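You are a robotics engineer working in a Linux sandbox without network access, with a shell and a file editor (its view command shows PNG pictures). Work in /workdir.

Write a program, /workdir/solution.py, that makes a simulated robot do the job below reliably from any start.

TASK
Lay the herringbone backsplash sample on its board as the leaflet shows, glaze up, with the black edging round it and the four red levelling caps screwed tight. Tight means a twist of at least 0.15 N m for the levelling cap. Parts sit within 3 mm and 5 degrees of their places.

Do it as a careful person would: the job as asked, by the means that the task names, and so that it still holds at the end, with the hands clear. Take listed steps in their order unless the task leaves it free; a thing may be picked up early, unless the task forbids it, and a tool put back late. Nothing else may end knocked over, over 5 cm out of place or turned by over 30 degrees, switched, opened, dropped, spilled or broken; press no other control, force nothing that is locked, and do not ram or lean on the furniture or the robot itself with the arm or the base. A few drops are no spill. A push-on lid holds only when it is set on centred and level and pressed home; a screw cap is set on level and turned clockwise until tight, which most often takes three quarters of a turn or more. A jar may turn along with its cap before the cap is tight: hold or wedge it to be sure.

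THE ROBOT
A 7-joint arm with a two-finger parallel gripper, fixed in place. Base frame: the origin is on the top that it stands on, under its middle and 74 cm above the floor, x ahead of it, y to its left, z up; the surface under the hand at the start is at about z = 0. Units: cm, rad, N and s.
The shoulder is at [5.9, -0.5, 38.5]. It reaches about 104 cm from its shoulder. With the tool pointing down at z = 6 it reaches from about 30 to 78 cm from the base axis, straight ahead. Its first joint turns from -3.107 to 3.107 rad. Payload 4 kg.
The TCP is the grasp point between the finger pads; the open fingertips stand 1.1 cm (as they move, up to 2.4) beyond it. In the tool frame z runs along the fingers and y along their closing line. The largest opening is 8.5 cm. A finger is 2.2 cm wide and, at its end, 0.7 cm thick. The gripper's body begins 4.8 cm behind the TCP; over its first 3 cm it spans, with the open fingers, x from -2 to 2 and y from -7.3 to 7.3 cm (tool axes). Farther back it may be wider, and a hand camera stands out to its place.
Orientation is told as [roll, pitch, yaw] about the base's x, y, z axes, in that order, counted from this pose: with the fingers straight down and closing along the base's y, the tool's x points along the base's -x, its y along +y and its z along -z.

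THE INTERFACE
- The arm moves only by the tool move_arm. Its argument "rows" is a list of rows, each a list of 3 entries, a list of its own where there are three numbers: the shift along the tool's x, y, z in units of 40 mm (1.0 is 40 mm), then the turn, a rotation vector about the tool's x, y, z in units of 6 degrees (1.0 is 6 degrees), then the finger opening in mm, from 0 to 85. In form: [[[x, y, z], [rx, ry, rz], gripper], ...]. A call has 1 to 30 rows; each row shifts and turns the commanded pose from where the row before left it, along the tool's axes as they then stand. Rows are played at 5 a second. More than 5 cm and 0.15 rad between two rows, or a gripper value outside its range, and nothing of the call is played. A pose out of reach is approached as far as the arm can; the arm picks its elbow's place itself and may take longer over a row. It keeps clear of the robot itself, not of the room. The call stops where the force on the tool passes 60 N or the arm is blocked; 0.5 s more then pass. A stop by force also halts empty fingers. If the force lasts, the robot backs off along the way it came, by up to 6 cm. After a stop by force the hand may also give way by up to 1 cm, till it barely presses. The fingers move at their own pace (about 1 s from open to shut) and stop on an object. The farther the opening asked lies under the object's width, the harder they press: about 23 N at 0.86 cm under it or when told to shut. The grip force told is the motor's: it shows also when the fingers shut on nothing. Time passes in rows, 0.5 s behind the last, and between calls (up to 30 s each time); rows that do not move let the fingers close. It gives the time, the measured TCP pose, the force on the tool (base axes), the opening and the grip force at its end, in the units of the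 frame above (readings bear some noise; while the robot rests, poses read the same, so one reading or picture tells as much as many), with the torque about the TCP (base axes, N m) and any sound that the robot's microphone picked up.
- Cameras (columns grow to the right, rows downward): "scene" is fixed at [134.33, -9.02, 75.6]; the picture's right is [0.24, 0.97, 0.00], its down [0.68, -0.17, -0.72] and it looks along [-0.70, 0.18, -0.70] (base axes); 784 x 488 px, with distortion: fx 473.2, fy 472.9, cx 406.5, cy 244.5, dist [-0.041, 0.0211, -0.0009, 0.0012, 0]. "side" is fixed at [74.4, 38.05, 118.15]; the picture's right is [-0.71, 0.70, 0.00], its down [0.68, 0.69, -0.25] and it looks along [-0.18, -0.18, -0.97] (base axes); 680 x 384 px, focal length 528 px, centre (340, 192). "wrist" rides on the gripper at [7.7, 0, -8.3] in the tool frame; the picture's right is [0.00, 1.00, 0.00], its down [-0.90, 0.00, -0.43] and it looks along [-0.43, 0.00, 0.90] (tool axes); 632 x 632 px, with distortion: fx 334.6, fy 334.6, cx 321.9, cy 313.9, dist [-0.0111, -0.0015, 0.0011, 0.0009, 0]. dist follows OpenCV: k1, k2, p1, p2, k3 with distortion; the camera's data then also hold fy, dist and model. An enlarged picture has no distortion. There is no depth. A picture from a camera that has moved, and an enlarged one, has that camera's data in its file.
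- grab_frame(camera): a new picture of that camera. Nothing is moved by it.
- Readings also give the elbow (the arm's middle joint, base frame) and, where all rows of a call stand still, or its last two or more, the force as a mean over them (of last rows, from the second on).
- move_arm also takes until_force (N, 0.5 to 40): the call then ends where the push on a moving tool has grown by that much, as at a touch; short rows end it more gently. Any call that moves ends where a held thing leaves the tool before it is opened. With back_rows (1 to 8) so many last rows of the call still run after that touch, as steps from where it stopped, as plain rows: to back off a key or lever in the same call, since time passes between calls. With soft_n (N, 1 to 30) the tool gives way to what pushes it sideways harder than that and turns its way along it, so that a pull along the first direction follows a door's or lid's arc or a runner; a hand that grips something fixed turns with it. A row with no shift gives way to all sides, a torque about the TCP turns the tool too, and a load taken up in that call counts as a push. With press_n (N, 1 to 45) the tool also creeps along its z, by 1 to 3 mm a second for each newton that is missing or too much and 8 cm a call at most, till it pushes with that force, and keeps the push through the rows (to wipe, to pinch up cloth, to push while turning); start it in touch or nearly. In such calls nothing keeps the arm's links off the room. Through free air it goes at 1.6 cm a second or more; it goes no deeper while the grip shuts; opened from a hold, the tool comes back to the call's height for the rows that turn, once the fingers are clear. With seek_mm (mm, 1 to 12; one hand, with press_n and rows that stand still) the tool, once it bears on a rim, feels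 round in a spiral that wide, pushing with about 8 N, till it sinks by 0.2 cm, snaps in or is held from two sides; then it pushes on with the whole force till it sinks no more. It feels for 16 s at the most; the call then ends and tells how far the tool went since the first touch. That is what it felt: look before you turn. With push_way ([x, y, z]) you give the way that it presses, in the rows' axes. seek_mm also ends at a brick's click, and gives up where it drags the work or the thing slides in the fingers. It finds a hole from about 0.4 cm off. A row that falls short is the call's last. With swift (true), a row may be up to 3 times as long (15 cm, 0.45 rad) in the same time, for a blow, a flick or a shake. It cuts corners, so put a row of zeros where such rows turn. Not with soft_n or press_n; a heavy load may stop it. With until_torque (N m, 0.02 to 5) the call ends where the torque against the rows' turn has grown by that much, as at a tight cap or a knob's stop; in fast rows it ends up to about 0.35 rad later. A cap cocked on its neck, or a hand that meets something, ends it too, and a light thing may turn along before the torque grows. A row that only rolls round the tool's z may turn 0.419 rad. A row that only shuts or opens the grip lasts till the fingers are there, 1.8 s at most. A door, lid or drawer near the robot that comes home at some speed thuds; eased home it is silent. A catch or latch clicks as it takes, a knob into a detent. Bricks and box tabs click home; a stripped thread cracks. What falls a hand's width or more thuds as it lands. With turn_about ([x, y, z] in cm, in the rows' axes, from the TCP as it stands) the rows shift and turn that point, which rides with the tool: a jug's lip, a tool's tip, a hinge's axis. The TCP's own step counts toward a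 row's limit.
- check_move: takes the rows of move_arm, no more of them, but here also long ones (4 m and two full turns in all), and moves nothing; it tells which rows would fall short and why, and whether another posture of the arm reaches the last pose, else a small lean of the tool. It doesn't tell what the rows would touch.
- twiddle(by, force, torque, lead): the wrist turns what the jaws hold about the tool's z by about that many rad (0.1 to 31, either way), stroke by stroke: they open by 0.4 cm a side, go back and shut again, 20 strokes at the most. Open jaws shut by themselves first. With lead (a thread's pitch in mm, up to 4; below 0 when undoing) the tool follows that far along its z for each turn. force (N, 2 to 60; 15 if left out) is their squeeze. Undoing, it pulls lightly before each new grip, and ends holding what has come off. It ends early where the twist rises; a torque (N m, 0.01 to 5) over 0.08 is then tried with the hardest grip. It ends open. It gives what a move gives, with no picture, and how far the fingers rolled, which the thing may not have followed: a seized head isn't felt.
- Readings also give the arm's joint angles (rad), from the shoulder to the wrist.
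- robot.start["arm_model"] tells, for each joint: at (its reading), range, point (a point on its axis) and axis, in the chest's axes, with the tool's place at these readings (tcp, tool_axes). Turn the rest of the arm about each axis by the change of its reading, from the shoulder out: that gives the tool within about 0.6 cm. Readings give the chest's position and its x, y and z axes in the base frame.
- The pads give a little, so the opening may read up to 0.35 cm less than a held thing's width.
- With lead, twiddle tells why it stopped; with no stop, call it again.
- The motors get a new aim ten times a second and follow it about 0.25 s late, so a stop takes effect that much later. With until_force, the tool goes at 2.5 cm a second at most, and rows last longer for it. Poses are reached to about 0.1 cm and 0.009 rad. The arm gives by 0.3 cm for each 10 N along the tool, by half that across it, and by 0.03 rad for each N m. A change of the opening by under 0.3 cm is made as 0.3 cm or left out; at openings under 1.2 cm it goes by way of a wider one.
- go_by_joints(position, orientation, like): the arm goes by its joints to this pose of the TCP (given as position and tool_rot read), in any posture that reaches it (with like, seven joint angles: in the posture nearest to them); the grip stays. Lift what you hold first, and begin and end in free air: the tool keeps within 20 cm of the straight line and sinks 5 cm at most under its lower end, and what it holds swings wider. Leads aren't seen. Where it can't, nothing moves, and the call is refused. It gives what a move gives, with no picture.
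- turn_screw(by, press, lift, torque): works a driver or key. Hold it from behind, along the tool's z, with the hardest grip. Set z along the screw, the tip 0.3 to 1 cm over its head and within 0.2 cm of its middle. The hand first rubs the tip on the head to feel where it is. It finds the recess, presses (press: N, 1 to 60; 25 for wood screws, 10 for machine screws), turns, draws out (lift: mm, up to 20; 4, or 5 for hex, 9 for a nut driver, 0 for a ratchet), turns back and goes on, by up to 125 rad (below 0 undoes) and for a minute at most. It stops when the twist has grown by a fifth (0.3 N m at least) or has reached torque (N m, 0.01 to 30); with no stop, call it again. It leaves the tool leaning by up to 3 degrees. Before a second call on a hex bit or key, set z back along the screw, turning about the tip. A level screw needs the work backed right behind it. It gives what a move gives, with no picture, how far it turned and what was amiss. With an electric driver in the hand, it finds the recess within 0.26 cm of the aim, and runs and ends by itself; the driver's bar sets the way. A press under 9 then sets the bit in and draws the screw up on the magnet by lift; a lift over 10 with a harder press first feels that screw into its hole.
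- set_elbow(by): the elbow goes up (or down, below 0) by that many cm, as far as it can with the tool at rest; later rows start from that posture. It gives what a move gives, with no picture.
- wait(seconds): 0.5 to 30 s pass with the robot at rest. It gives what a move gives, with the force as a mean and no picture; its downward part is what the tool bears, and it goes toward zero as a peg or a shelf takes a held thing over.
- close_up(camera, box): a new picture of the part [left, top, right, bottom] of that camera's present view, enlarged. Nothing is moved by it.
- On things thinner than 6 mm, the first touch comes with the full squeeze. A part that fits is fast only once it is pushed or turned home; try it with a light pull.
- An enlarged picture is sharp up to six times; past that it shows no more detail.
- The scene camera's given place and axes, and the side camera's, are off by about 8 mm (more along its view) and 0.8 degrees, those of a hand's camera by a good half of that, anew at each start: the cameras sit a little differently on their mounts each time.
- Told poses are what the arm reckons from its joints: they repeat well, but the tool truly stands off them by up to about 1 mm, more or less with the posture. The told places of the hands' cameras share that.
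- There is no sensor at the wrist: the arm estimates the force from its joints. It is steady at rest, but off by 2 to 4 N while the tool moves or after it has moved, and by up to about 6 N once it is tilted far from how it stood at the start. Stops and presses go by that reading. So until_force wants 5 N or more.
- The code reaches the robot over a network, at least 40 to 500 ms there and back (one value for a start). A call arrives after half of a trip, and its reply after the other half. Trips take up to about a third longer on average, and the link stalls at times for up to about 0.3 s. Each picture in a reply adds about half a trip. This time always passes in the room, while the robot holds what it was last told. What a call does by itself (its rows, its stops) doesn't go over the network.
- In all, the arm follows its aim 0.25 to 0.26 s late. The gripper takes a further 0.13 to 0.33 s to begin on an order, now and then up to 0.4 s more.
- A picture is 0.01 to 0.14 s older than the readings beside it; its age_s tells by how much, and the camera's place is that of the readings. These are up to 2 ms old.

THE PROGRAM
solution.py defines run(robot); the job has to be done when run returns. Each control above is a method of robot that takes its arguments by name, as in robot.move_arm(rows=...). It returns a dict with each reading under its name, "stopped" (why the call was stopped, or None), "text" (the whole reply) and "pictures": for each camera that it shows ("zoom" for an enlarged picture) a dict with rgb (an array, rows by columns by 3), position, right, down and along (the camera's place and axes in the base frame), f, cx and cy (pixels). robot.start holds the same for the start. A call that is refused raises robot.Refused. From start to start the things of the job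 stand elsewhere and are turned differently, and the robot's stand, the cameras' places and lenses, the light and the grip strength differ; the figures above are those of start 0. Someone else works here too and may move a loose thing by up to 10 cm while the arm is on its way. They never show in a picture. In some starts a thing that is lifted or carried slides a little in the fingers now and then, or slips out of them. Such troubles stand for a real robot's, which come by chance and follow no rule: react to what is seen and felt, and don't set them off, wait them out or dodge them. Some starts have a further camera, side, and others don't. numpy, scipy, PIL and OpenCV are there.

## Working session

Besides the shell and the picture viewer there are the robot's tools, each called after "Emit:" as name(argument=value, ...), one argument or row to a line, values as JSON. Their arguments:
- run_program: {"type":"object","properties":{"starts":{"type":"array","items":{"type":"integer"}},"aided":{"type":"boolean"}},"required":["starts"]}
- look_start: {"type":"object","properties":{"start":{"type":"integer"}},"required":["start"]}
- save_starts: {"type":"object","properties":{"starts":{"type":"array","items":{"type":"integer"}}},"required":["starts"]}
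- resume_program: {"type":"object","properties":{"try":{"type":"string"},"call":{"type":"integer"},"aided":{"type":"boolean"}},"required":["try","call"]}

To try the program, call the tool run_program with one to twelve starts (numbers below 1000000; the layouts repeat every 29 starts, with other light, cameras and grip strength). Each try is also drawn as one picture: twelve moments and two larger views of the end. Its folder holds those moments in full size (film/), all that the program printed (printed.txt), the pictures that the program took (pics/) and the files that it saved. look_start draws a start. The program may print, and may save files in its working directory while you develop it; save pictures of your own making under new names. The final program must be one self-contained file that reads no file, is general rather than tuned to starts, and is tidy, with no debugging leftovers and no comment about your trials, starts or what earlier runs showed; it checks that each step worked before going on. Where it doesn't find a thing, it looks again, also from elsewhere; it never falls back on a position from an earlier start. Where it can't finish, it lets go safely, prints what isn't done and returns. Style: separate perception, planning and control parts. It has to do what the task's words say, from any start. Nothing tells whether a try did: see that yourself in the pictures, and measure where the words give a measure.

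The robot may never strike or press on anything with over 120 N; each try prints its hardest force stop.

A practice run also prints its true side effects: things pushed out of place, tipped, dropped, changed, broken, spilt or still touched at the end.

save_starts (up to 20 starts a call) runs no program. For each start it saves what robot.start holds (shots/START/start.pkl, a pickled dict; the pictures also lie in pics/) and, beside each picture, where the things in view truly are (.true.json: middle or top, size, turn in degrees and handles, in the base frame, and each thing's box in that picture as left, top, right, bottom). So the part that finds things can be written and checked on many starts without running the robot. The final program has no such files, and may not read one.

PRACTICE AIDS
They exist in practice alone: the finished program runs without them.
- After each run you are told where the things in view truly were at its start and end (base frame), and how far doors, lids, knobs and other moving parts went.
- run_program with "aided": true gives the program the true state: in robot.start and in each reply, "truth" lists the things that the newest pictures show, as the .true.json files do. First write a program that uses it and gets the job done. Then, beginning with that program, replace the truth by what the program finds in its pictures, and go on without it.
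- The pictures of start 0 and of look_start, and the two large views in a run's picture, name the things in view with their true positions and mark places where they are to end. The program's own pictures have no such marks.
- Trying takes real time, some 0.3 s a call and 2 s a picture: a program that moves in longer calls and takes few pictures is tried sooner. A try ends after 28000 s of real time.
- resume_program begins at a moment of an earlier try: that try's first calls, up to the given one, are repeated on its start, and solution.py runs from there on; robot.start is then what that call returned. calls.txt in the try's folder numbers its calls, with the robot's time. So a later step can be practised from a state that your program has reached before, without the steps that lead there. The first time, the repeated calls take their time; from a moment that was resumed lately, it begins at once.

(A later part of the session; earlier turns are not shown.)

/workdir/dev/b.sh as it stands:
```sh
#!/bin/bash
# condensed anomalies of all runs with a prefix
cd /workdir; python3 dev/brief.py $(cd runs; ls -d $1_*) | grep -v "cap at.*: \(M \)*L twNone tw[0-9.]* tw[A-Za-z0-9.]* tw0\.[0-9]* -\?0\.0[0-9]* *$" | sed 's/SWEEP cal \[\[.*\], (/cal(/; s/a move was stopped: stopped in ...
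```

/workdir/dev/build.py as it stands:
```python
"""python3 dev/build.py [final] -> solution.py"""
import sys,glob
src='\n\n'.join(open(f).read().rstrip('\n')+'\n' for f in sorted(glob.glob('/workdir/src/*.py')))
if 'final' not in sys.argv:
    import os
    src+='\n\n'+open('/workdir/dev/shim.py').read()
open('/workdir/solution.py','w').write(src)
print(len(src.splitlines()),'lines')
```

```bash
cd /workdir; awk '/> lay /,0' runs/062_start3062/log.txt | cut -c1-200 | head -90
```

```text
> lay  short edging at (14.4, 0.2) on the board
 = next_move  -> SHIFT short edging(7.36 53.89 -0.00|33.7) hold<-6.45 -0.83 3.05 h0.00 p-0.00 r0.35> o2.8 -> (11.36 49.89 0.00|33.7) c160.9 
 > measure  short edging(7.36 53.89 -0.00|33.7) <2.45 49.63 3.05 h0.59 p0.00 r0.35>
  #32 move_ t743 <7.40 53.80 17.49 h0.59 p0.00 r-0.01> F[-0.5, 0.8, -2.6] M0.01 w8.51 q3 -0.76 q7 -1.47  
  #33 wait t745 <7.41 53.82 17.49 h0.59 p0.00 r-0.01> F[-0.3, 0.8, -2.4] M0.04 w8.51 q3 -0.76 q7 -1.47  
  #34 set_e t746 <7.42 53.82 17.50 h0.59 p0.00 r-0.00> F[0.5, 2.5, -1.6] M0.10 w8.51 q3 -0.32 q7 -1.19  
  #35 pic wrist w8.51
  > update  view35
 = measure -> True 
 = next_move  -> SHIFT short edging(7.32 53.86 -0.00|33.4) hold<0.00 -0.83 3.05 h0.00 p-0.00 r0.35> o2.8 -> (11.32 49.86 0.00|33.4) c154.3 
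 > carry  SHIFT short edging(7.32 53.86 -0.00|33.4) hold<0.00 -0.83 3.05 h0.00 p-0.00 r0.35> o2.8 -> (11.32 49.86 0.00|33.4) c154.3
  > pick  SHIFT short edging(7.32 53.86 -0.00|33.4) hold<0.00 -0.83 3.05 h0.00 p-0.00 r0.35> o2.8 -> (11.32 49.86 0.00|33.4) c154.3
   #36 move_ t750 <7.29 53.75 17.49 h0.59 p0.00 r-0.00> F[0.2, 2.9, -0.5] M0.09 w2.83 q3 -0.33 q7 -1.19  
   #37 move_ t752 <7.68 53.16 8.19 h0.59 p0.00 r0.35> F[-1.1, 1.6, -1.4] M-0.09 w2.83 q3 -0.40 q7 -1.11  
   #38 move_ t755 <7.67 53.10 3.03 h0.59 p0.00 r0.35> F[-2.0, 0.9, 1.1] M-0.11 w2.83 q3 -0.34 q7 -1.10  
   #39 move_ t756 <7.73 53.10 3.04 h0.59 p-0.00 r0.35> F[-1.3, -0.1, 0.5] M-0.14 w1.36 q3 -0.35 q7 -1.10  
  > hover  SHIFT short edging(7.32 53.86 -0.00|33.4) hold<0.00 -0.83 3.05 h0.00 p-0.00 r0.35> o2.8 -> (11.32 49.86 0.00|33.4) c154.3
   #40 move_ t758 <7.73 53.10 8.13 h0.59 p-0.00 r0.35> F[0.0, 0.0, -2.0] M-0.20 w1.36 q3 -0.41 q7 -1.09  
   #41 move_ t759 <11.71 49.17 8.13 h0.59 p-0.01 r0.35> F[0.2, 0.8, -0.7] M-0.05 w1.36 q3 -0.43 q7 -1.02  
  > set_down  SHIFT short edging(7.32 53.86 -0.00|33.4) hold<0.00 -0.83 3.05 h0.00 p-0.00 r0.35> o2.8 -> (11.32 49.86 0.00|33.4) c154.3
   #42 move_ t760 <11.74 49.13 7.78 h0.59 p-0.00 r0.35> F[0.4, 0.3, -0.2] M0.00 w1.36 q3 -0.43 q7 -1.02  
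   #43 move_ t764 <11.73 49.23 3.01 h0.59 p-0.00 r0.36> F[-0.5, 1.5, 2.9] M-0.15 w1.36 q3 -0.36 q7 -1.00  
   #44 move_ t766 <11.73 49.23 3.01 h0.59 p-0.00 r0.35> F[-0.6, 1.5, -0.9] M-0.04 w1.89 q3 -0.36 q7 -1.00  
   #45 move_ t768 <12.20 48.48 3.11 h0.59 p-0.00 r0.35> F[-0.6, 2.3, -1.4] M-0.13 w1.89 q3 -0.36 q7 -0.99  
 = next_move  -> LAY short edging(11.32 49.86 0.00|33.4) hold<0.00 0.00 2.77 h0.00 p-0.00 r0.00> o2.8 -> (45.25 28.01 1.60|44.9) c2.5 
 > measure  short edging(11.32 49.86 0.00|33.4) <11.32 49.86 2.77 h0.58 p-0.00 r0.00>
  > straighten 
   #46 move_ t770 <12.16 48.50 7.94 h0.59 p-0.00 r0.35> F[0.0, 1.4, -2.3] M-0.18 w1.89 q3 -0.43 q7 -0.99  
   #47 move_ t772 <24.10 46.63 42.11 h0.46 p-0.00 r0.00> F[0.0, 2.5, -1.3] M0.07 w1.89 q3 -0.52 q7 -0.93  
   #48 go_by t776 <24.10 46.57 41.98 h1.20 p0.50 r-0.00> F[-1.1, 2.4, -2.6] M-0.16 w1.89 q3 -0.09 q7 -0.03  
  #49 move_ t778 <11.21 49.82 17.74 h0.58 p-0.00 r-0.01> F[0.7, 2.7, 0.7] M-0.06 w1.89 q3 -0.02 q7 -0.90  
  #50 move_ t780 <11.31 49.79 17.77 h0.59 p-0.00 r0.00> F[0.7, 2.3, 0.4] M-0.03 w8.51 q3 -0.02 q7 -0.89  
  #51 pic wrist w8.51
  > update  view51
     moved (11.32 49.86 0.00|33.4) short edging(11.72 49.60 -0.00|33.5)
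 = measure -> True 
 = next_move  -> LAY short edging(11.72 49.60 -0.00|33.5) hold<0.00 0.00 2.77 h0.00 p-0.00 r0.00> o2.8 -> (45.25 28.01 1.60|44.9) c2.5 
 > carry  LAY short edging(11.72 49.60 -0.00|33.5) hold<0.00 0.00 2.77 h0.00 p-0.00 r0.00> o2.8 -> (45.25 28.01 1.60|44.9) c2.5
  > pick  LAY short edging(11.72 49.60 -0.00|33.5) hold<0.00 0.00 2.77 h0.00 p-0.00 r0.00> o2.8 -> (45.25 28.01 1.60|44.9) c2.5
   #52 move_ t783 <11.31 49.79 17.77 h0.59 p-0.00 r0.00> F[0.6, 2.2, 0.4] M-0.05 w2.81 q3 -0.02 q7 -0.89  
   #53 move_ t784 <11.80 49.66 7.91 h0.58 p-0.00 r0.00> F[0.1, -0.1, -3.0] M0.05 w2.83 q3 -0.02 q7 -0.89  
   #54 move_ t787 <11.76 49.62 2.83 h0.59 p-0.00 r0.00> F[-0.7, 0.0, 0.3] M0.02 w2.81 q3 -0.01 q7 -0.89  
   #55 move_ t789 <11.75 49.60 2.84 h0.59 p-0.00 r0.00> F[-1.0, -0.3, 0.6] M0.01 w1.40 q3 -0.01 q7 -0.89  
  > hover  LAY short edging(11.72 49.60 -0.00|33.5) hold<0.00 0.00 2.77 h0.00 p-0.00 r0.00> o2.8 -> (45.25 28.01 1.60|44.9) c2.5
   #56 move_ t791 <11.75 49.58 7.99 h0.59 p-0.00 r0.00> F[1.2, 1.3, -4.4] M-0.13 w1.40 q3 -0.02 q7 -0.89  
   #57 move_ t794 <45.23 27.96 7.93 h0.78 p-0.00 r-0.00> F[-0.2, 1.7, -1.6] M0.03 w1.40 q3 -0.16 q7 -0.05  
   #58 pic wrist w1.40
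    = fit_board view58 (55.60 17.99 -0.00|134.9) 0.500 -> Fit(55.60 17.99 -0.00|134.9) s0.00/0.00 
   = board_is_at  -> True 
  > set_down  LAY short edging(11.72 49.60 -0.00|33.5) hold<0.00 0.00 2.77 h0.00 p-0.00 r0.00> o2.8 -> (45.25 28.01 1.60|44.9) c2.5
   #59 move_ t796 <45.22 28.02 7.54 h0.79 p0.00 r0.00> F[-0.2, 1.3, -2.2] M0.04 w1.40 q3 -0.16 q7 -0.04  
   #60 move_ t798 <45.25 28.08 5.10 h0.79 p0.00 r0.00> F[0.1, -0.1, -1.5] M0.09 w1.40 q3 -0.15 q7 -0.05  
   #61 pic wrist w1.40
   #62 move_ t800 <45.23 27.98 5.13 h0.79 p-0.00 r-0.00> F[0.5, 0.3, -2.1] M0.06 w1.40 q3 -0.15 q7 -0.05  
   #63 pic wrist w1.40
   #64 move_ t802 <45.22 27.98 5.09 h0.79 p-0.00 r-0.00> F[0.5, 0.3, -1.3] M0.06 w1.73 q3 -0.15 q7 -0.05  
   #65 move_ t803 <45.22 27.97 5.09 h0.79 p-0.00 r-0.00> F[0.5, 0.3, -1.3] M0.06 w2.23 q3 -0.15 q7 -0.05  
  > check  short edging(45.25 28.01 1.60|44.9) short edging at (14.4, 0.2) on the board
   > touch  short edging(45.25 28.01 1.60|44.9) short edging at (14.4, 0.2) on the board -0.330
    #66 move_ t804 <45.25 27.98 7.51 h0.79 p-0.00 r-0.00> F[-0.6, 2.2, -3.4] M-0.06 w2.23 q3 -0.16 q7 -0.05  
    #67 move_ t806 <40.21 22.92 7.45 h0.79 p0.00 r0.00> F[0.0, 2.6, -0.9] M-0.03 w2.23 q3 -0.14 q7 -0.05  
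    #68 move_ t807 <40.23 22.99 7.45 h0.79 p0.00 r0.00> F[0.0, 2.7, -0.9] M-0.01 w0.00 q3 -0.14 q7 -0.05  
    #69 move_ t810 <40.15 23.04 5.46 h0.79 p0.00 r0.00> F[-0.3, 0.3, 1.0] M0.22 w0.00 q3 -0.12 q7 -0.06 stopped in row 10: the force on the tool changed by as much as was asked; the commanded pose now
   = touch -> -0.011 
   > touch  short edging(45.25 28.01 1.60|44.9) short edging at (14.4, 0.2) on the board 0.330
    #70 move_ t811 <40.23 23.00 7.50 h0.79 p0.00 r0.00> F[0.7, 0.3, -4.2] M-0.11 w0.00 q3 -0.14 q7 -0.05  
    #71 move_ t813 <50.27 32.97 7.46 h0.79 p-0.01 r-0.00> F[-1.2, 1.5, -1.8] M-0.04 w0.00 q3 -0.18 q7 -0.02  
    #72 move_ t816 <50.34 32.88 5.47 h0.78 p-0.00 r-0.00> F[2.1, 1.5, 0.6] M0.18 w0.00 q3 -0.17 q7 -0.03 stopped in row 10: the force on the tool changed by as much as was asked; the commanded pose no
   = touch -> -0.001 
> inspect 
 > follow_board 
  #73 move_ t817 <50.34 32.95 7.44 h0.78 p-0.00 r-0.00> F[-0.1, 1.4, -3.4] M-0.11 w0.00 q3 -0.17 q7 -0.03  
  #74 move_ t820 <56.11 17.78 20.09 h0.31 p0.00 r0.00> F[-0.3, 0.5, -0.7] M-0.05 w0.00 q3 -0.11 q7 -0.10  
  #75 move_ t822 <56.23 17.75 20.21 h0.31 p0.00 r0.00> F[-1.0, 0.8, -1.0] M-0.03 w8.51 q3 -0.11 q7 -0.09  
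  #76 pic wrist w8.51
  = fit_board view76 (55.60 17.99 -0.00|134.9) 0.500 -> Fit(55.57 17.99 0.00|134.9) s1.00/0.88 
  = fit_board view76 (55.57 17.99 0.00|134.9) 0.200 -> Fit(55.57 17.99 0.00|134.9) s1.00/0.88 
 = follow_board -> view76 
  = fit_resting view76 white tile (63.20 10.31 1.60|-135.1) 0.500 -> Fit(63.24 10.35 1.60|-134.8) s1.00/1.00 
 = is_in_place view76 white tile(63.20 10.31 1.60|-135.1) -> True 
  = fit_resting view76 white tile (55.59 25.59 1.60|-135.1) 0.500 -> Fit(55.56 25.67 1.60|-134.9) s1.00/1.00 
 = is_in_place view76 white tile(55.59 25.59 1.60|-135.1) -> True 
  = fit_resting view76 white half tile (61.31 23.68 1.60|134.9) 0.500 -> Fit(61.37 23.70 1.60|135.0) s1.00/1.00 
 = is_in_place view76 white half tile(61.31 23.68 1.60|134.9) -> True 
  = fit_resting view76 white tile (55.57 10.32 1.60|-135.1) 0.500 -> Fit(55.49 10.33 1.60|-135.1) s1.00/1.00 
 = is_in_place view76 white tile(55.57 10.32 1.60|-135.1) -> True 
  = fit_resting view76 white tile (47.95 25.60 1.60|-135.1) 0.500 -> Fit(47.89 25.63 1.60|-135.2) s1.00/1.00 
 = is_in_place view76 white tile(47.95 25.60 1.60|-135.1) -> True 
  = fit_resting view76 white half tile (49.84 12.24 1.60|134.9) 0.500 -> Fit(49.83 12.24 1.60|134.5) s1.00/1.00 
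 = is_in_place view76 white half tile(49.84 12.24 1.60|134.9) -> True 
```

```bash
cd /workdir; rm dev/extra.py; python3 dev/build.py final; awk 'length>120{print FILENAME": "FNR}' solution.py; python3 -m pyflakes solution.py 2>&1 | head; grep -nE "print\(|open\(|pickle|TODO|start [0-9]|trial|debug" solution.py; python3 - <<'E'
import ast,re
s=open('/workdir/solution.py').read(); t=ast.parse(s)
names=[n.name for n in ast.walk(t) if isinstance(n,(ast.FunctionDef,ast.ClassDef))]
for n in t.body:
    if isinstance(n,ast.Assign):
        names+=[x.id for tg in n.targets for x in ast.walk(tg) if isinstance(x,ast.Name)]
print('unused:',[n for n in set(names) if len(re.findall(r'\b%s\b'%n,s))<2])
E
python3 dev/build.py
```

```text
2433 lines
python3.13: No module named pyflakes
2430:        print(f"Stopped: {trouble}")
2433:        print(f"Not done: {place}")
unused: ['__mul__', '__call__', '__str__']
2514 lines
```

Emit:
run_program(
  starts=[3073,3074,3075,3076,3077,3078,3079,3080,3081,3082,3083,3084],
)

```text
start 3073: the program ran to its end; ended at 1143 s after 661 calls; force stops 0; side effects: none; picture: runs/063_start3073/film.png
truly, at the start (base frame, cm): tile sample board middle [55.9, 22.4, 2.1], turned 132.0 degrees; white half tile middle [48.5, 50.1, 0.5], turned 150.0 degrees; white tile middle [85.1, 13.5, 0.5], turned 152.0 degrees; white tile middle [94.8, 4.0, 0.5], turned -21.0 degrees; white tile middle [77.3, 6.4, 0.5], turned 145.0 degrees; white tile middle [90.9, -5.4, 0.5], turned 137.0 degrees; white half tile middle [44.3, 43.3, 0.5], turned 140.0 degrees; green tile middle [69.2, 1.5, 0.5], turned -52.0 degrees; green half tile middle [36.3, 40.2, 0.5], turned 0.0 degrees; green tile middle [82.8, -8.6, 0.5], turned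 150.0 degrees; green tile middle [62.9, -12.7, 0.5], turned -70.0 degrees; green half tile middle [30.7, 31.0, 0.5], turned 143.0 degrees; green tile middle [73.6, -23.0, 0.5], turned 31.0 degrees; short black edging middle [35.1, 49.8, 0.8], turned 135.0 degrees; short black edging middle [17.0, 34.7, 0.8], turned 118.0 degrees; long black edging middle [26.7, 54.0, 0.8], turned 135.0 degrees
truly, at the end (base frame, cm): tile sample board middle [55.9, 22.4, 2.1], turned 132.0 degrees; white half tile middle [50.6, 17.5, 2.1], turned 134.0 degrees; white tile middle [56.9, 30.6, 2.1], turned -137.0 degrees; white tile middle [49.4, 31.0, 2.1], turned 43.0 degrees; white tile middle [63.8, 15.0, 2.1], turned -138.0 degrees; white tile middle [56.3, 15.4, 2.1], turned -138.0 degrees; white half tile middle [62.6, 28.5, 2.1], turned 132.0 degrees; green tile middle [68.0, 22.5, 2.1], turned -48.0 degrees; green half tile middle [58.0, 9.6, 2.1], turned -48.0 degrees; green tile middle [45.2, 23.5, 2.1], turned 132.0 degrees; green tile middle [52.8, 23.2, 2.1], turned -48.0 degrees; green half tile middle [55.3, 36.5, 2.1], turned 133.0 degrees; green tile middle [60.4, 22.8, 2.1], turned -48.0 degrees; short black edging middle [50.8, 11.9, 2.4], turned 42.0 degrees; short black edging middle [17.0, 34.7, 0.8], turned 118.0 degrees; long black edging middle [74.7, -8.2, 0.8], turned 43.0 degrees
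Stopped: long edging at (0.0, 11.8) on the board: the part met something above its goal
Not done: long edging at (0.0, 11.8) on the board
Not done: short edging at (-14.4, 0.2) on the board
Not done: short edging at (14.4, 0.2) on the board
Not done: levelling cap at (-8.1, 5.4) on the board
Not done: levelling cap at (8.1, 5.4) on the board
Not done: levelling cap at (-8.1, -5.4) on the board
Not done: levelling cap at (8.1, -5.4) on the board

start 3074: the program ran to its end; ended at 1552 s after 585 calls; force stops 0; side effects: none; picture: runs/063_start3074/film.png
truly, at the start (base frame, cm): tile sample board middle [53.0, 16.8, 2.1], turned 139.0 degrees; white half tile middle [42.7, 46.8, 0.5], turned -48.0 degrees; white tile middle [84.6, 12.1, 0.5], turned -37.0 degrees; white tile middle [94.7, -3.3, 0.5], turned -30.0 degrees; white tile middle [75.7, 4.0, 0.5], turned 119.0 degrees; white tile middle [86.8, -7.9, 0.5], turned 136.0 degrees; white half tile middle [35.4, 32.6, 0.5], turned -53.0 degrees; green tile middle [69.4, -3.2, 0.5], turned 145.0 degrees; green half tile middle [35.1, 42.9, 0.5], turned -54.0 degrees; green tile middle [82.7, -14.8, 0.5], turned 143.0 degrees; green tile middle [63.9, -11.5, 0.5], turned 145.0 degrees; green half tile middle [26.8, 21.4, 0.5], turned 145.0 degrees; green tile middle [64.6, -26.6, 0.5], turned 125.0 degrees; short black edging middle [29.6, 45.3, 0.8], turned 132.0 degrees; short black edging middle [25.4, 49.6, 0.8], turned 135.0 degrees; long black edging middle [10.3, 44.3, 0.8], turned -58.0 degrees
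truly, at the end (base frame, cm): tile sample board middle [53.0, 16.9, 2.1], turned 139.0 degrees; white half tile middle [58.9, 23.7, 2.1], turned -41.0 degrees; white tile middle [53.0, 25.2, 2.1], turned 49.0 degrees; white tile middle [45.5, 24.7, 2.1], turned 49.0 degrees; white tile middle [61.8, 10.5, 2.1], turned -132.0 degrees; white tile middle [54.1, 10.0, 2.1], turned -130.0 degrees; white half tile middle [48.3, 11.5, 2.1], turned -41.0 degrees; green tile middle [65.0, 18.3, 2.1], turned 139.0 degrees; green half tile middle [50.8, 30.8, 2.1], turned -41.0 degrees; green tile middle [42.2, 16.8, 2.1], turned 138.0 degrees; green tile middle [49.8, 17.3, 2.1], turned 139.0 degrees; green half tile middle [56.4, 4.4, 2.1], turned 139.0 degrees; green tile middle [57.4, 17.8, 2.1], turned 138.0 degrees; short black edging middle [64.3, 8.0, 2.4], turned 139.0 degrees; short black edging middle [42.6, 26.9, 2.4], turned 139.0 degrees; long black edging middle [45.9, 8.7, 2.4], turned -131.0 degrees

start 3075: the program ran to its end; ended at 1321 s after 543 calls; force stops 0; side effects: none; picture: runs/063_start3075/film.png
truly, at the start (base frame, cm): tile sample board middle [55.8, 21.4, 2.1], turned 139.0 degrees; white half tile middle [28.9, 65.1, 0.5], turned 120.0 degrees; white tile middle [83.5, 16.3, 0.5], turned -143.0 degrees; white tile middle [97.7, 2.1, 0.5], turned 47.0 degrees; white tile middle [77.4, 7.4, 0.5], turned 134.0 degrees; white tile middle [86.0, -1.4, 0.5], turned 136.0 degrees; white half tile middle [46.1, 42.1, 0.5], turned 140.0 degrees; green tile middle [71.5, -0.3, 0.5], turned 120.0 degrees; green half tile middle [40.0, 35.7, 0.5], turned 126.0 degrees; green tile middle [83.0, -11.2, 0.5], turned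 120.0 degrees; green tile middle [61.6, -14.9, 0.5], turned -98.0 degrees; green half tile middle [32.8, 31.2, 0.5], turned 105.0 degrees; green tile middle [71.4, -24.1, 0.5], turned -84.0 degrees; short black edging middle [26.4, 40.9, 0.8], turned 140.0 degrees; short black edging middle [29.8, 50.8, 0.8], turned 135.0 degrees; long black edging middle [26.7, 54.0, 0.8], turned 135.0 degrees
truly, at the end (base frame, cm): tile sample board middle [55.8, 21.4, 2.1], turned 139.0 degrees; white half tile middle [51.0, 16.1, 2.1], turned 138.0 degrees; white tile middle [48.4, 29.3, 2.1], turned -132.0 degrees; white tile middle [56.9, 14.5, 2.1], turned 49.0 degrees; white tile middle [64.5, 15.0, 2.1], turned -132.0 degrees; white tile middle [55.9, 29.8, 2.1], turned -131.0 degrees; white half tile middle [61.8, 28.3, 2.1], turned 139.0 degrees; green tile middle [67.9, 22.8, 2.1], turned 138.0 degrees; green half tile middle [53.7, 35.4, 2.1], turned 140.0 degrees; green tile middle [45.1, 21.4, 2.1], turned 139.0 degrees; green tile middle [52.7, 21.9, 2.1], turned -42.0 degrees; green half tile middle [59.3, 8.9, 2.1], turned 48.0 degrees; green tile middle [60.3, 22.4, 2.1], turned -42.0 degrees; short black edging middle [67.1, 12.4, 2.4], turned 139.0 degrees; short black edging middle [45.5, 31.5, 2.4], turned 139.0 degrees; long black edging middle [48.7, 13.3, 2.4], turned 49.0 degrees

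start 3076: the program ran to its end; ended at 1293 s after 491 calls; force stops 0; side effects: none; picture: runs/063_start3076/film.png
truly, at the start (base frame, cm): tile sample board middle [50.0, -20.5, 2.1], turned 96.0 degrees; white half tile middle [67.5, 9.4, 0.5], turned -156.0 degrees; white tile middle [66.3, -46.2, 0.5], turned 100.0 degrees; white tile middle [64.3, -59.8, 0.5], turned 100.0 degrees; white tile middle [55.6, -46.1, 0.5], turned 83.0 degrees; white tile middle [56.7, -62.4, 0.5], turned 86.0 degrees; white half tile middle [40.9, 9.6, 0.5], turned 7.0 degrees; green tile middle [48.4, -45.7, 0.5], turned 90.0 degrees; green half tile middle [31.5, 12.0, 0.5], turned 38.0 degrees; green tile middle [41.9, -60.8, 0.5], turned 95.0 degrees; green tile middle [39.5, -45.5, 0.5], turned 121.0 degrees; green half tile middle [30.5, 0.8, 0.5], turned 124.0 degrees; green tile middle [24.9, -59.4, 0.5], turned -104.0 degrees; short black edging middle [52.0, 15.3, 0.8], turned 90.0 degrees; short black edging middle [48.6, 23.3, 0.8], turned 88.0 degrees; long black edging middle [50.6, 27.4, 0.8], turned -92.0 degrees
truly, at the end (base frame, cm): tile sample board middle [50.1, -20.5, 2.1], turned 96.0 degrees; white half tile middle [42.9, -21.2, 2.1], turned -175.0 degrees; white tile middle [55.8, -14.5, 2.1], turned -174.0 degrees; white tile middle [49.9, -9.6, 2.1], turned -175.0 degrees; white tile middle [52.1, -31.1, 2.1], turned -174.0 degrees; white tile middle [46.2, -26.3, 2.1], turned -174.0 degrees; white half tile middle [59.1, -19.5, 2.1], turned 5.0 degrees; green tile middle [42.1, -13.1, 2.1], turned 96.0 degrees; green half tile middle [57.9, -8.8, 2.1], turned 6.0 degrees; green tile middle [53.9, -22.7,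 2.1], turned 96.0 degrees; green tile middle [59.9, -27.5, 2.1], turned 96.0 degrees; green half tile middle [44.0, -31.9, 2.1], turned 97.0 degrees; green tile middle [48.1, -18.0, 2.1], turned -84.0 degrees; short black edging middle [52.3, -34.7, 2.4], turned 96.0 degrees; short black edging middle [49.3, -6.0, 2.4], turned 96.0 degrees; long black edging middle [39.3, -21.6, 2.4], turned -174.0 degrees

start 3077: the program ran to its end; ended at 766 s after 419 calls; force stops 0; side effects: none; picture: runs/063_start3077/film.png
truly, at the start (base frame, cm): tile sample board middle [53.8, 18.4, 2.1], turned 135.0 degrees; white half tile middle [58.7, 38.9, 0.5], turned -51.0 degrees; white tile middle [80.5, 12.1, 0.5], turned 155.0 degrees; white tile middle [93.0, -1.0, 0.5], turned 40.0 degrees; white tile middle [77.2, 2.5, 0.5], turned 146.0 degrees; white tile middle [91.0, -14.0, 0.5], turned 134.0 degrees; white half tile middle [46.0, 40.2, 0.5], turned 108.0 degrees; green tile middle [67.0, -5.3, 0.5], turned 160.0 degrees; green half tile middle [13.4, 51.2, 0.5], turned 94.0 degrees; green tile middle [85.2, -23.7, 0.5], turned -138.0 degrees; green tile middle [67.5, -27.3, 0.5], turned 156.0 degrees; green half tile middle [18.6, 28.0, 0.5], turned -50.0 degrees; green tile middle [78.6, -11.6, 0.5], turned 141.0 degrees; short black edging middle [30.6, 40.1, 0.8], turned 127.0 degrees; short black edging middle [28.0, 48.1, 0.8], turned 137.0 degrees; long black edging middle [23.1, 50.4, 0.8], turned 135.0 degrees
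truly, at the end (base frame, cm): tile sample board middle [53.8, 18.4, 2.1], turned 135.0 degrees; white half tile middle [60.2, 24.8, 2.1], turned -45.0 degrees; white tile middle [54.4, 26.7, 2.1], turned -134.0 degrees; white tile middle [54.4, 11.5, 2.1], turned 45.0 degrees; white tile middle [62.1, 11.5, 2.1], turned -134.0 degrees; white tile middle [46.8, 26.8, 2.1], turned -135.0 degrees; white half tile middle [48.7, 13.3, 2.1], turned 134.0 degrees; green tile middle [58.3, 19.1, 2.1], turned 135.0 degrees; green half tile middle [52.5, 32.5, 2.1], turned 44.0 degrees; green tile middle [43.0, 19.1, 2.1], turned 135.0 degrees; green tile middle [65.9, 19.1, 2.1], turned 135.0 degrees; green half tile middle [10.3, 25.0, 0.5], turned -56.0 degrees; green tile middle [50.7, 19.1, 2.1], turned 135.0 degrees; short black edging middle [30.7, 40.0, 0.8], turned 126.0 degrees; short black edging middle [27.8, 48.3, 0.8], turned 136.0 degrees; long black edging middle [23.1, 50.4, 0.8], turned 135.0 degrees
Stopped: green half tile at (-10.8, 8.1) on the board: a move was stopped: it fell short
Not done: green half tile at (-10.8, 8.1) on the board
Not done: long edging at (0.0, 11.8) on the board
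Not done: short edging at (-14.4, 0.2) on the board
Not done: short edging at (14.4, 0.2) on the board
Not done: levelling cap at (-8.1, 5.4) on the board
Not done: levelling cap at (8.1, 5.4) on the board
Not done: levelling cap at (-8.1, -5.4) on the board
Not done: levelling cap at (8.1, -5.4) on the board

start 3078: the program ran to its end; ended at 1403 s after 502 calls; force stops 0; side effects: none; picture: runs/063_start3078/film.png
truly, at the start (base frame, cm): tile sample board middle [53.8, 18.4, 2.1], turned 135.0 degrees; white half tile middle [57.8, 38.5, 0.5], turned -111.0 degrees; white tile middle [83.5, 10.0, 0.5], turned -152.0 degrees; white tile middle [93.1, -0.5, 0.5], turned -39.0 degrees; white tile middle [74.4, 3.0, 0.5], turned 135.0 degrees; white tile middle [84.1, -10.2, 0.5], turned 157.0 degrees; white half tile middle [44.4, 45.1, 0.5], turned -89.0 degrees; green tile middle [70.8, -3.5, 0.5], turned 130.0 degrees; green half tile middle [36.0, 31.8, 0.5], turned 60.0 degrees; green tile middle [78.9, -25.6, 0.5], turned -96.0 degrees; green tile middle [66.0, -9.7, 0.5], turned 129.0 degrees; green half tile middle [9.2, 50.3, 0.5], turned 170.0 degrees; green tile middle [58.8, -22.9, 0.5], turned -51.0 degrees; short black edging middle [26.8, 42.3, 0.8], turned 132.0 degrees; short black edging middle [30.1, 52.2, 0.8], turned 133.0 degrees; long black edging middle [23.1, 50.4, 0.8], turned 135.0 degrees
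truly, at the end (base frame, cm): tile sample board middle [53.8, 18.5, 2.1], turned 135.0 degrees; white half tile middle [60.2, 24.8, 2.1], turned -135.0 degrees; white tile middle [54.4, 26.7, 2.1], turned -135.0 degrees; white tile middle [54.4, 11.5, 2.1], turned 45.0 degrees; white tile middle [62.0, 11.5, 2.1], turned -136.0 degrees; white tile middle [46.8, 26.8, 2.1], turned -136.0 degrees; white half tile middle [48.7, 13.4, 2.1], turned -45.0 degrees; green tile middle [50.7, 19.1, 2.1], turned 135.0 degrees; green half tile middle [52.6, 32.5, 2.1], turned 46.0 degrees; green tile middle [43.0, 19.1, 2.1], turned -45.0 degrees; green tile middle [58.2, 19.1, 2.1], turned 135.0 degrees; green half tile middle [56.3, 5.8, 2.1], turned -135.0 degrees; green tile middle [65.9, 19.1, 2.1], turned -45.0 degrees; short black edging middle [64.5, 8.8, 2.4], turned 135.0 degrees; short black edging middle [44.1, 29.2, 2.4], turned 135.0 degrees; long black edging middle [46.1, 10.8, 2.4], turned 45.0 degrees

start 3079: the program ran to its end; ended at 1343 s after 548 calls; force stops 0; side effects: none; picture: runs/063_start3079/film.png
truly, at the start (base frame, cm): tile sample board middle [46.7, 25.5, 2.1], turned 135.0 degrees; white half tile middle [34.5, 42.5, 0.5], turned 141.0 degrees; white tile middle [74.2, 17.5, 0.5], turned -69.0 degrees; white tile middle [88.4, 0.8, 0.5], turned -10.0 degrees; white tile middle [68.3, 10.8, 0.5], turned 139.0 degrees; white tile middle [73.2, -3.0, 0.5], turned -14.0 degrees; white half tile middle [57.0, 39.1, 0.5], turned 144.0 degrees; green tile middle [61.6, 6.5, 0.5], turned 128.0 degrees; green half tile middle [24.3, 39.6, 0.5], turned -154.0 degrees; green tile middle [53.8, -17.1, 0.5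], turned -5.0 degrees; green tile middle [56.3, 0.4, 0.5], turned 137.0 degrees; green half tile middle [6.2, 36.1, 0.5], turned -138.0 degrees; green tile middle [68.5, -11.9, 0.5], turned 139.0 degrees; short black edging middle [22.6, 50.2, 0.8], turned 137.0 degrees; short black edging middle [20.1, 56.1, 0.8], turned 136.0 degrees; long black edging middle [6.8, 56.8, 0.8], turned 142.0 degrees
truly, at the end (base frame, cm): tile sample board middle [46.7, 25.6, 2.1], turned 135.0 degrees; white half tile middle [41.7, 20.5, 2.1], turned 134.0 degrees; white tile middle [47.4, 18.6, 2.1], turned 45.0 degrees; white tile middle [39.8, 33.9, 2.1], turned 45.0 degrees; white tile middle [47.4, 33.9, 2.1], turned -136.0 degrees; white tile middle [55.0, 18.6, 2.1], turned 45.0 degrees; white half tile middle [53.1, 32.0, 2.1], turned 134.0 degrees; green tile middle [43.6, 26.2, 2.1], turned 135.0 degrees; green half tile middle [45.5, 39.6, 2.1], turned -135.0 degrees; green tile middle [58.8, 26.3, 2.1], turned -45.0 degrees; green tile middle [36.0, 26.2, 2.1], turned 135.0 degrees; green half tile middle [49.4, 12.8, 2.1], turned -134.0 degrees; green tile middle [51.2, 26.2, 2.1], turned 135.0 degrees; short black edging middle [57.5, 15.9, 2.4], turned 135.0 degrees; short black edging middle [37.0, 36.3, 2.4], turned 135.0 degrees; long black edging middle [39.1, 18.0, 2.4], turned 45.0 degrees

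start 3080: the program ran to its end; ended at 1479 s after 511 calls; force stops 0; side effects: none; picture: runs/063_start3080/film.png
truly, at the start (base frame, cm): tile sample board middle [46.8, 24.6, 2.1], turned 141.0 degrees; white half tile middle [50.9, 46.5, 0.5], turned -42.0 degrees; white tile middle [78.4, 14.4, 0.5], turned -97.0 degrees; white tile middle [86.3, 2.6, 0.5], turned 95.0 degrees; white tile middle [67.1, 10.9, 0.5], turned 137.0 degrees; white tile middle [69.4, -2.4, 0.5], turned 45.0 degrees; white half tile middle [32.2, 48.3, 0.5], turned 137.0 degrees; green tile middle [61.1, 3.4, 0.5], turned 144.0 degrees; green half tile middle [24.8, 44.4, 0.5], turned 179.0 degrees; green tile middle [78.4, -13.0, 0.5], turned 72.0 degrees; green tile middle [54.4, -6.0, 0.5], turned 30.0 degrees; green half tile middle [10.5, 35.7, 0.5], turned -83.0 degrees; green tile middle [53.8, -21.9, 0.5], turned -31.0 degrees; short black edging middle [21.9, 50.3, 0.8], turned 134.0 degrees; short black edging middle [19.4, 54.6, 0.8], turned 137.0 degrees; long black edging middle [17.6, 58.2, 0.8], turned 134.0 degrees
truly, at the end (base frame, cm): tile sample board middle [46.8, 24.6, 2.1], turned 140.0 degrees; white half tile middle [52.6, 31.7, 2.1], turned -40.0 degrees; white tile middle [48.2, 17.8, 2.1], turned -129.0 degrees; white tile middle [39.1, 32.2, 2.1], turned -129.0 degrees; white tile middle [46.7, 33.0, 2.1], turned -130.0 degrees; white tile middle [55.8, 18.5, 2.1], turned 51.0 degrees; white half tile middle [42.3, 19.1, 2.1], turned 142.0 degrees; green tile middle [51.2, 25.8, 2.1], turned 140.0 degrees; green half tile middle [50.6, 12.2, 2.1], turned 141.0 degrees; green tile middle [36.0, 24.3, 2.1], turned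 -40.0 degrees; green tile middle [43.6, 25.0, 2.1], turned -39.0 degrees; green half tile middle [44.3, 38.5, 2.1], turned -130.0 degrees; green tile middle [58.8, 26.5, 2.1], turned -39.0 degrees; short black edging middle [58.3, 15.9, 2.4], turned 141.0 degrees; short black edging middle [36.1, 34.4, 2.4], turned 140.0 degrees; long black edging middle [39.9, 16.3, 2.4], turned 50.0 degrees

start 3081: the program ran to its end; ended at 1393 s after 546 calls; force stops 0; side effects: none; picture: runs/063_start3081/film.png
truly, at the start (base frame, cm): tile sample board middle [53.8, 18.4, 2.1], turned 135.0 degrees; white half tile middle [46.9, 48.1, 0.5], turned 52.0 degrees; white tile middle [96.6, -9.6, 0.5], turned 58.0 degrees; white tile middle [80.4, 11.9, 0.5], turned -19.0 degrees; white tile middle [88.4, -0.8, 0.5], turned 157.0 degrees; white tile middle [80.8, -23.0, 0.5], turned 53.0 degrees; white half tile middle [39.3, 34.9, 0.5], turned 14.0 degrees; green tile middle [69.6, 0.7, 0.5], turned 124.0 degrees; green half tile middle [18.2, 29.1, 0.5], turned 170.0 degrees; green tile middle [73.0, -15.9, 0.5], turned -61.0 degrees; green tile middle [64.5, -6.5, 0.5], turned 128.0 degrees; green half tile middle [30.7, 25.2, 0.5], turned 150.0 degrees; green tile middle [68.3, -25.4, 0.5], turned 148.0 degrees; short black edging middle [20.2, 40.2, 0.8], turned 131.0 degrees; short black edging middle [11.5, 51.8, 0.8], turned -46.0 degrees; long black edging middle [21.2, 50.0, 0.8], turned 134.0 degrees
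truly, at the end (base frame, cm): tile sample board middle [53.8, 18.5, 2.1], turned 135.0 degrees; white half tile middle [60.2, 24.8, 2.1], turned 45.0 degrees; white tile middle [54.5, 11.5, 2.1], turned 44.0 degrees; white tile middle [62.1, 11.5, 2.1], turned 45.0 degrees; white tile middle [54.5, 26.7, 2.1], turned -134.0 degrees; white tile middle [46.8, 26.8, 2.1], turned 45.0 degrees; white half tile middle [48.8, 13.4, 2.1], turned 44.0 degrees; green tile middle [43.1, 19.1, 2.1], turned 135.0 degrees; green half tile middle [56.4, 5.7, 2.1], turned -135.0 degrees; green tile middle [58.3, 19.1, 2.1], turned -45.0 degrees; green tile middle [50.7, 19.1, 2.1], turned 135.0 degrees; green half tile middle [52.5, 32.5, 2.1], turned 135.0 degrees; green tile middle [65.9, 19.1, 2.1], turned 135.0 degrees; short black edging middle [64.5, 8.7, 2.4], turned 135.0 degrees; short black edging middle [44.1, 29.1, 2.4], turned -45.0 degrees; long black edging middle [46.2, 10.8, 2.4], turned 45.0 degrees

start 3082: the program ran to its end; ended at 1228 s after 458 calls; force stops 0; side effects: none; picture: runs/063_start3082/film.png
truly, at the start (base frame, cm): tile sample board middle [45.8, -11.6, 2.1], turned 45.0 degrees; white half tile middle [90.9, 18.8, 0.5], turned -135.0 degrees; white tile middle [40.2, -40.2, 0.5], turned 55.0 degrees; white tile middle [7.8, -46.7, 0.5], turned 166.0 degrees; white tile middle [32.5, -35.1, 0.5], turned 24.0 degrees; white tile middle [27.3, -46.7, 0.5], turned 147.0 degrees; white half tile middle [64.5, 0.8, 0.5], turned 48.0 degrees; green tile middle [28.3, -27.1, 0.5], turned 47.0 degrees; green half tile middle [56.5, 8.1, 0.5], turned 33.0 degrees; green tile middle [13.9, -35.4, 0.5], turned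 -117.0 degrees; green tile middle [20.9, -18.5, 0.5], turned 115.0 degrees; green half tile middle [71.2, -10.9, 0.5], turned -171.0 degrees; green tile middle [2.9, -26.2, 0.5], turned -5.0 degrees; short black edging middle [76.4, 10.0, 0.8], turned 46.0 degrees; short black edging middle [76.7, 14.3, 0.8], turned 45.0 degrees; long black edging middle [75.5, 21.9, 0.8], turned 42.0 degrees
truly, at the end (base frame, cm): tile sample board middle [45.8, -11.5, 2.1], turned 45.0 degrees; white half tile middle [40.8, -6.5, 2.1], turned 134.0 degrees; white tile middle [54.2, -4.6, 2.1], turned 134.0 degrees; white tile middle [54.1, -12.3, 2.1], turned 135.0 degrees; white tile middle [38.9, -12.2, 2.1], turned -45.0 degrees; white tile middle [38.8, -19.7, 2.1], turned 134.0 degrees; white half tile middle [52.2, -18.0, 2.1], turned 44.0 degrees; green tile middle [46.5, -16.0, 2.1], turned -136.0 degrees; green half tile middle [33.1, -14.0, 2.1], turned -47.0 degrees; green tile middle [46.4, -23.6, 2.1], turned 45.0 degrees; green tile middle [46.6, -8.4, 2.1], turned -135.0 degrees; green half tile middle [59.9, -10.4, 2.1], turned 135.0 degrees; green tile middle [46.6, -0.7, 2.1], turned 45.0 degrees; short black edging middle [35.9, -22.1, 2.4], turned 45.0 degrees; short black edging middle [56.6, -1.9, 2.4], turned 44.0 degrees; long black edging middle [38.2, -3.8, 2.4], turned 134.0 degrees

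start 3083: the program ran to its end; ended at 1292 s after 497 calls; force stops 0; side effects: none; picture: runs/063_start3083/film.png
truly, at the start (base frame, cm): tile sample board middle [52.9, 16.4, 2.1], turned 133.0 degrees; white half tile middle [43.8, 47.8, 0.5], turned -54.0 degrees; white tile middle [80.3, 14.4, 0.5], turned 128.0 degrees; white tile middle [90.1, 1.7, 0.5], turned 138.0 degrees; white tile middle [79.0, 1.6, 0.5], turned -48.0 degrees; white tile middle [89.7, -11.2, 0.5], turned -27.0 degrees; white half tile middle [52.6, 42.7, 0.5], turned 153.0 degrees; green tile middle [66.9, 27.0, 0.5], turned 133.0 degrees; green half tile middle [30.6, 35.7, 0.5], turned 46.0 degrees; green tile middle [65.7, -22.9, 0.5], turned -41.0 degrees; green tile middle [67.5, -4.0, 0.5], turned 142.0 degrees; green half tile middle [34.3, 28.1, 0.5], turned 140.0 degrees; green tile middle [76.4, -14.5, 0.5], turned 46.0 degrees; short black edging middle [28.2, 45.5, 0.8], turned 151.0 degrees; short black edging middle [19.7, 56.9, 0.8], turned -42.0 degrees; long black edging middle [23.5, 50.7, 0.8], turned 135.0 degrees
truly, at the end (base frame, cm): tile sample board middle [52.9, 16.4, 2.1], turned 133.0 degrees; white half tile middle [59.5, 22.6, 2.1], turned -46.0 degrees; white tile middle [53.9, 24.7, 2.1], turned -137.0 degrees; white tile middle [53.3, 9.4, 2.1], turned -138.0 degrees; white tile middle [61.0, 9.1, 2.1], turned 43.0 degrees; white tile middle [46.3, 25.0, 2.1], turned 43.0 degrees; white half tile middle [47.6, 11.6, 2.1], turned 133.0 degrees; green tile middle [42.1, 17.5, 2.1], turned 133.0 degrees; green half tile middle [52.2, 30.5, 2.1], turned 42.0 degrees; green tile middle [65.0, 16.7, 2.1], turned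 -48.0 degrees; green tile middle [57.4, 17.0, 2.1], turned 133.0 degrees; green half tile middle [55.0, 3.6, 2.1], turned 132.0 degrees; green tile middle [49.7, 17.2, 2.1], turned -47.0 degrees; short black edging middle [63.3, 6.3, 2.4], turned 133.0 degrees; short black edging middle [43.5, 27.5, 2.4], turned -47.0 degrees; long black edging middle [45.0, 9.1, 2.4], turned 43.0 degrees

start 3084: the program ran to its end; ended at 1489 s after 533 calls; force stops 0; side effects: none; picture: runs/063_start3084/film.png
truly, at the start (base frame, cm): tile sample board middle [56.7, 19.9, 2.1], turned 135.0 degrees; white half tile middle [51.0, 46.7, 0.5], turned 124.0 degrees; white tile middle [87.0, 12.0, 0.5], turned 133.0 degrees; white tile middle [97.5, 0.3, 0.5], turned -33.0 degrees; white tile middle [79.2, 8.3, 0.5], turned 132.0 degrees; white tile middle [87.3, -2.0, 0.5], turned 129.0 degrees; white half tile middle [35.2, 39.5, 0.5], turned 46.0 degrees; green tile middle [74.6, -1.2, 0.5], turned 125.0 degrees; green half tile middle [41.7, 35.3, 0.5], turned 139.0 degrees; green tile middle [86.6, -12.8, 0.5], turned 125.0 degrees; green tile middle [67.4, -7.6, 0.5], turned -44.0 degrees; green half tile middle [28.4, 22.0, 0.5], turned -72.0 degrees; green tile middle [74.0, -21.2, 0.5], turned 16.0 degrees; short black edging middle [33.0, 47.6, 0.8], turned 135.0 degrees; short black edging middle [35.5, 55.3, 0.8], turned 137.0 degrees; long black edging middle [22.2, 53.4, 0.8], turned 146.0 degrees
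truly, at the end (base frame, cm): tile sample board middle [56.7, 19.9, 2.1], turned 135.0 degrees; white half tile middle [51.6, 14.8, 2.1], turned 135.0 degrees; white tile middle [57.4, 13.0, 2.1], turned -135.0 degrees; white tile middle [49.7, 28.2, 2.1], turned 45.0 degrees; white tile middle [65.0, 13.0, 2.1], turned -135.0 degrees; white tile middle [57.4, 28.2, 2.1], turned -135.0 degrees; white half tile middle [63.1, 26.4, 2.1], turned 46.0 degrees; green tile middle [68.8, 20.6, 2.1], turned 135.0 degrees; green half tile middle [55.5, 33.9, 2.1], turned 135.0 degrees; green tile middle [45.9, 20.5, 2.1], turned 135.0 degrees; green tile middle [53.5, 20.6, 2.1], turned -46.0 degrees; green half tile middle [59.3, 7.2, 2.1], turned -135.0 degrees; green tile middle [61.1, 20.6, 2.1], turned -45.0 degrees; short black edging middle [67.4, 10.2, 2.4], turned 135.0 degrees; short black edging middle [47.0, 30.7, 2.4], turned 135.0 degrees; long black edging middle [49.1, 12.3, 2.4], turned 45.0 degrees
```

```bash
cd /workdir; bash dev/b.sh 063 700 | grep -v "^Not done"
```

```text
== 063_start3073 t1143 cal(56.58 22.89 -0.00|132.3), 331] 
#290 t527 long edging at (0.0, 11.8): L -0.71 -0.03 !#312[the part does not sit in its place] TRACE#312 stray None stray None SWEEP L !#353[the part met something above its goal] PUTBACK !#357[the part met something above its goal] TRACE#357 stray (26.57 53.81 0.00|44.9) L !#382[the part met something above its goal] PUTBACK !#386[the part met something above its goal] TRACE#386 stray (26.47 53.81 0.00|44.8) L !#409[the part met something above its goal] PUTBACK !#413[the part met something above its goal] TRACE#413 stray (26.30 53.77 0.00|44.8) L !#437[the part met something above its goal] PUTBACK !#441[the part met something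 above its goal] TRACE#441 stray (26.16 53.85 0.00|44.9) L 0.279 
== 063_start3074 t1551 cal(53.53 17.60 0.00|139.0), 336] 
#125 t268 white tile at (10.8, 0.0): S L SLIP TRACE#148 stray (75.81 1.05 -0.00|148.9) L 0.010 
#168 t357 white half tile at (0.0, 8.1): L !#177[the part did not lie between the fingers as it should] {new white half tile(28.77 28.56 -0.00)} L -0.00 
#239 t479 green half tile at (10.8, -8.1): L SLIP TRACE#249 stray (35.19 42.89 -0.00|38.5) L 0.020 
#339 t665 long edging at (0.0, 11.8): L 0.049 0.469 NUDGE#378 0.519 -0.02 -0.02 
#399 t763 short edging at (-14.4, 0.2): L 0.079 0.509 NUDGE#425 0.479 -0.03 -0.04 
== 063_start3075 t1321 cal(56.40 22.31 -0.00|138.8), 340] 
#77 t156 white half tile at (0.0, -8.1): L SLIP TRACE#88 stray (52.19 36.94 2.28|140.1 lean0.027) L 0.030 
#110 t205 white tile at (-5.4, 5.4): S !#116[the fingers did not come down on the tile] S {new white tile(76.20 8.50 0.00)} {new white tile(78.08 14.34 0.00)} {gone white tile(75.24 8.29 0.00)} M S L 0.025 
== 063_start3076 t1293 cal(51.01 -20.43 0.00|96.0), 305] 
#277 t489 long edging at (0.0, 11.8): L 0.489 0.069 NUDGE#311 0.479 0.009 -0.01 
== 063_start3077 t765 cal(54.61 19.14 -0.00|135.0), 346] 
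#205 t392 green half tile at (10.8, -8.1): L !#214[the part did not lie between the fingers as it should] L SLIP TRACE#227 stray (29.18 43.34 0.15|30.3 lean0.110) L -0.01 
#295 t556 green half tile at (-10.8, 8.1): {new green half tile(10.35 25.05 -0.00)} L !#309[a move was stopped: it fell short] L !#315[a move was stopped: it fell short] TRACE#315 stray (10.42 25.07 -0.00|123.5) L !#323[a move was stopped: it fell short] TRACE#323 stray (10.39 24.98 -0.00|33.4) L !#331[a move was stopped: it fell short] TRACE#331 stray (10.39 24.99 -0.00|33.4) SWEEP L !#360[a move was stopped: it fell short] L !#366[a move was stopped: it fell short] TRACE#366 stray (10.40 25.08 -0.00|123.7) L !#376[a move was stopped: it fell short] TRACE#376 stray (10.40 24.99 -0.00|33.6) L !#384[a move was stopped: it fell short] TRACE#384 stray (10.40 24.99 -0.00|33.3) SWEEP L !#412[a mo
== 063_start3078 t1402 cal(54.37 19.24 0.00|135.0), 337] 
#126 t256 white tile at (10.8, 0.0): S L SLIP#145 !#145[a move was stopped: stopped in row 15: the held thing left the tool; t] PUTBACK !#146[a move was stopped: stopped in row 15: the held thing left the tool; t] TRACE#146 stray (55.21 13.65 2.62|36.8 lean0.037) L 0.010 
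== 063_start3079 t1342 cal(47.55 26.35 -0.00|135.0), 315] 
#68 t132 white half tile at (0.0, -8.1): L SLIP TRACE#80 stray (57.28 39.32 0.00|143.7) L 0.020 
#147 t263 white half tile at (0.0, 8.1): L SLIP TRACE#158 stray (34.76 42.66 -0.00|54.9) L -0.01 
#181 t314 green tile at (-8.1, -8.1): L SLIP TRACE#191 stray (59.37 -1.67 1.18|171.6 lean0.043) L 0.480 !#214[the part does not sit in its place] TRACE#214 stray (59.14 26.48 1.80|134.6 lean0.113) NUDGE#219 0.440 0.020 
#309 t511 green half tile at (-10.8, 8.1): L SLIP TRACE#320 stray (13.04 34.97 -0.00|167.0) L 0.000 
#365 t601 short edging at (-14.4, 0.2): L 0.099 0.499 NUDGE#397 0.499 -0.03 -0.03 
#496 t1021 cap at (-8.1, -5.4): {new levelling cap(20.34 28.99 -0.00)} {gone levelling cap(20.43 29.09 -0.00)} L twNone tw9.63 tw0.12 tw0.00 0.019 
== 063_start3080 t1479 cal(47.31 25.47 0.00|140.5), 342] 
#89 t197 white tile at (-5.4, 5.4): L SLIP TRACE#99 stray (78.14 14.10 0.00|89.9) S L 0.004 
#155 t337 white half tile at (0.0, 8.1): L SLIP TRACE#165 stray (31.63 48.55 0.00|145.1) L 0.004 
#310 t642 long edging at (0.0, 11.8): L 0.477 0.077 NUDGE#338 0.487 -0.01 -0.02 
== 063_start3081 t1393 cal(54.35 19.07 -0.00|135.0), 318] 
#32 t59 white tile at (-10.8, 0.0): L !#39[the fingers met something beside the part] {new white tile(76.01 7.20 -0.00)} L -0.00 
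#114 t208 white tile at (-5.4, 5.4): S {new white tile(77.32 9.47 -0.00)} {gone white tile(75.60 9.87 0.00)} L 0.014 
#207 t373 green tile at (-8.1, -8.1): L 0.490 !#228[the part does not sit in its place] TRACE#228 stray (65.92 19.22 1.59|132.8 lean0.127) NUDGE#233 0.460 0.440 !#259[the part does not sit in its place] TRACE#259 stray (65.75 19.08 1.52|135.0 lean0.044) NUDGE#264 -0.01 -0.02 
== 063_start3082 t1228 cal(46.46 -12.30 -0.00|44.5), 309] 
== 063_start3083 t1292 cal(53.43 17.01 0.00|132.9), 341] 
#32 t61 white tile at (-10.8, 0.0): L !#39[the fingers met something beside the part] {new white tile(76.53 8.19 -0.00)} L -0.05 
== 063_start3084 t1488 cal(57.24 20.49 -0.00|135.2), 328] 
#254 t510 green tile at (2.7, 2.7): L SLIP TRACE#264 stray (61.11 4.62 2.19|135.0 lean0.065) L SLIP TRACE#275 stray (61.11 4.54 2.20|135.3 lean0.043) L SLIP TRACE#287 stray (61.07 4.29 2.16|137.1 lean0.030) L 0.025 
Stopped: long edging at (0.0, 11.8) on the board: the part met something above its goal
Stopped: green half tile at (-10.8, 8.1) on the board: a move was stopped: it fell short
```

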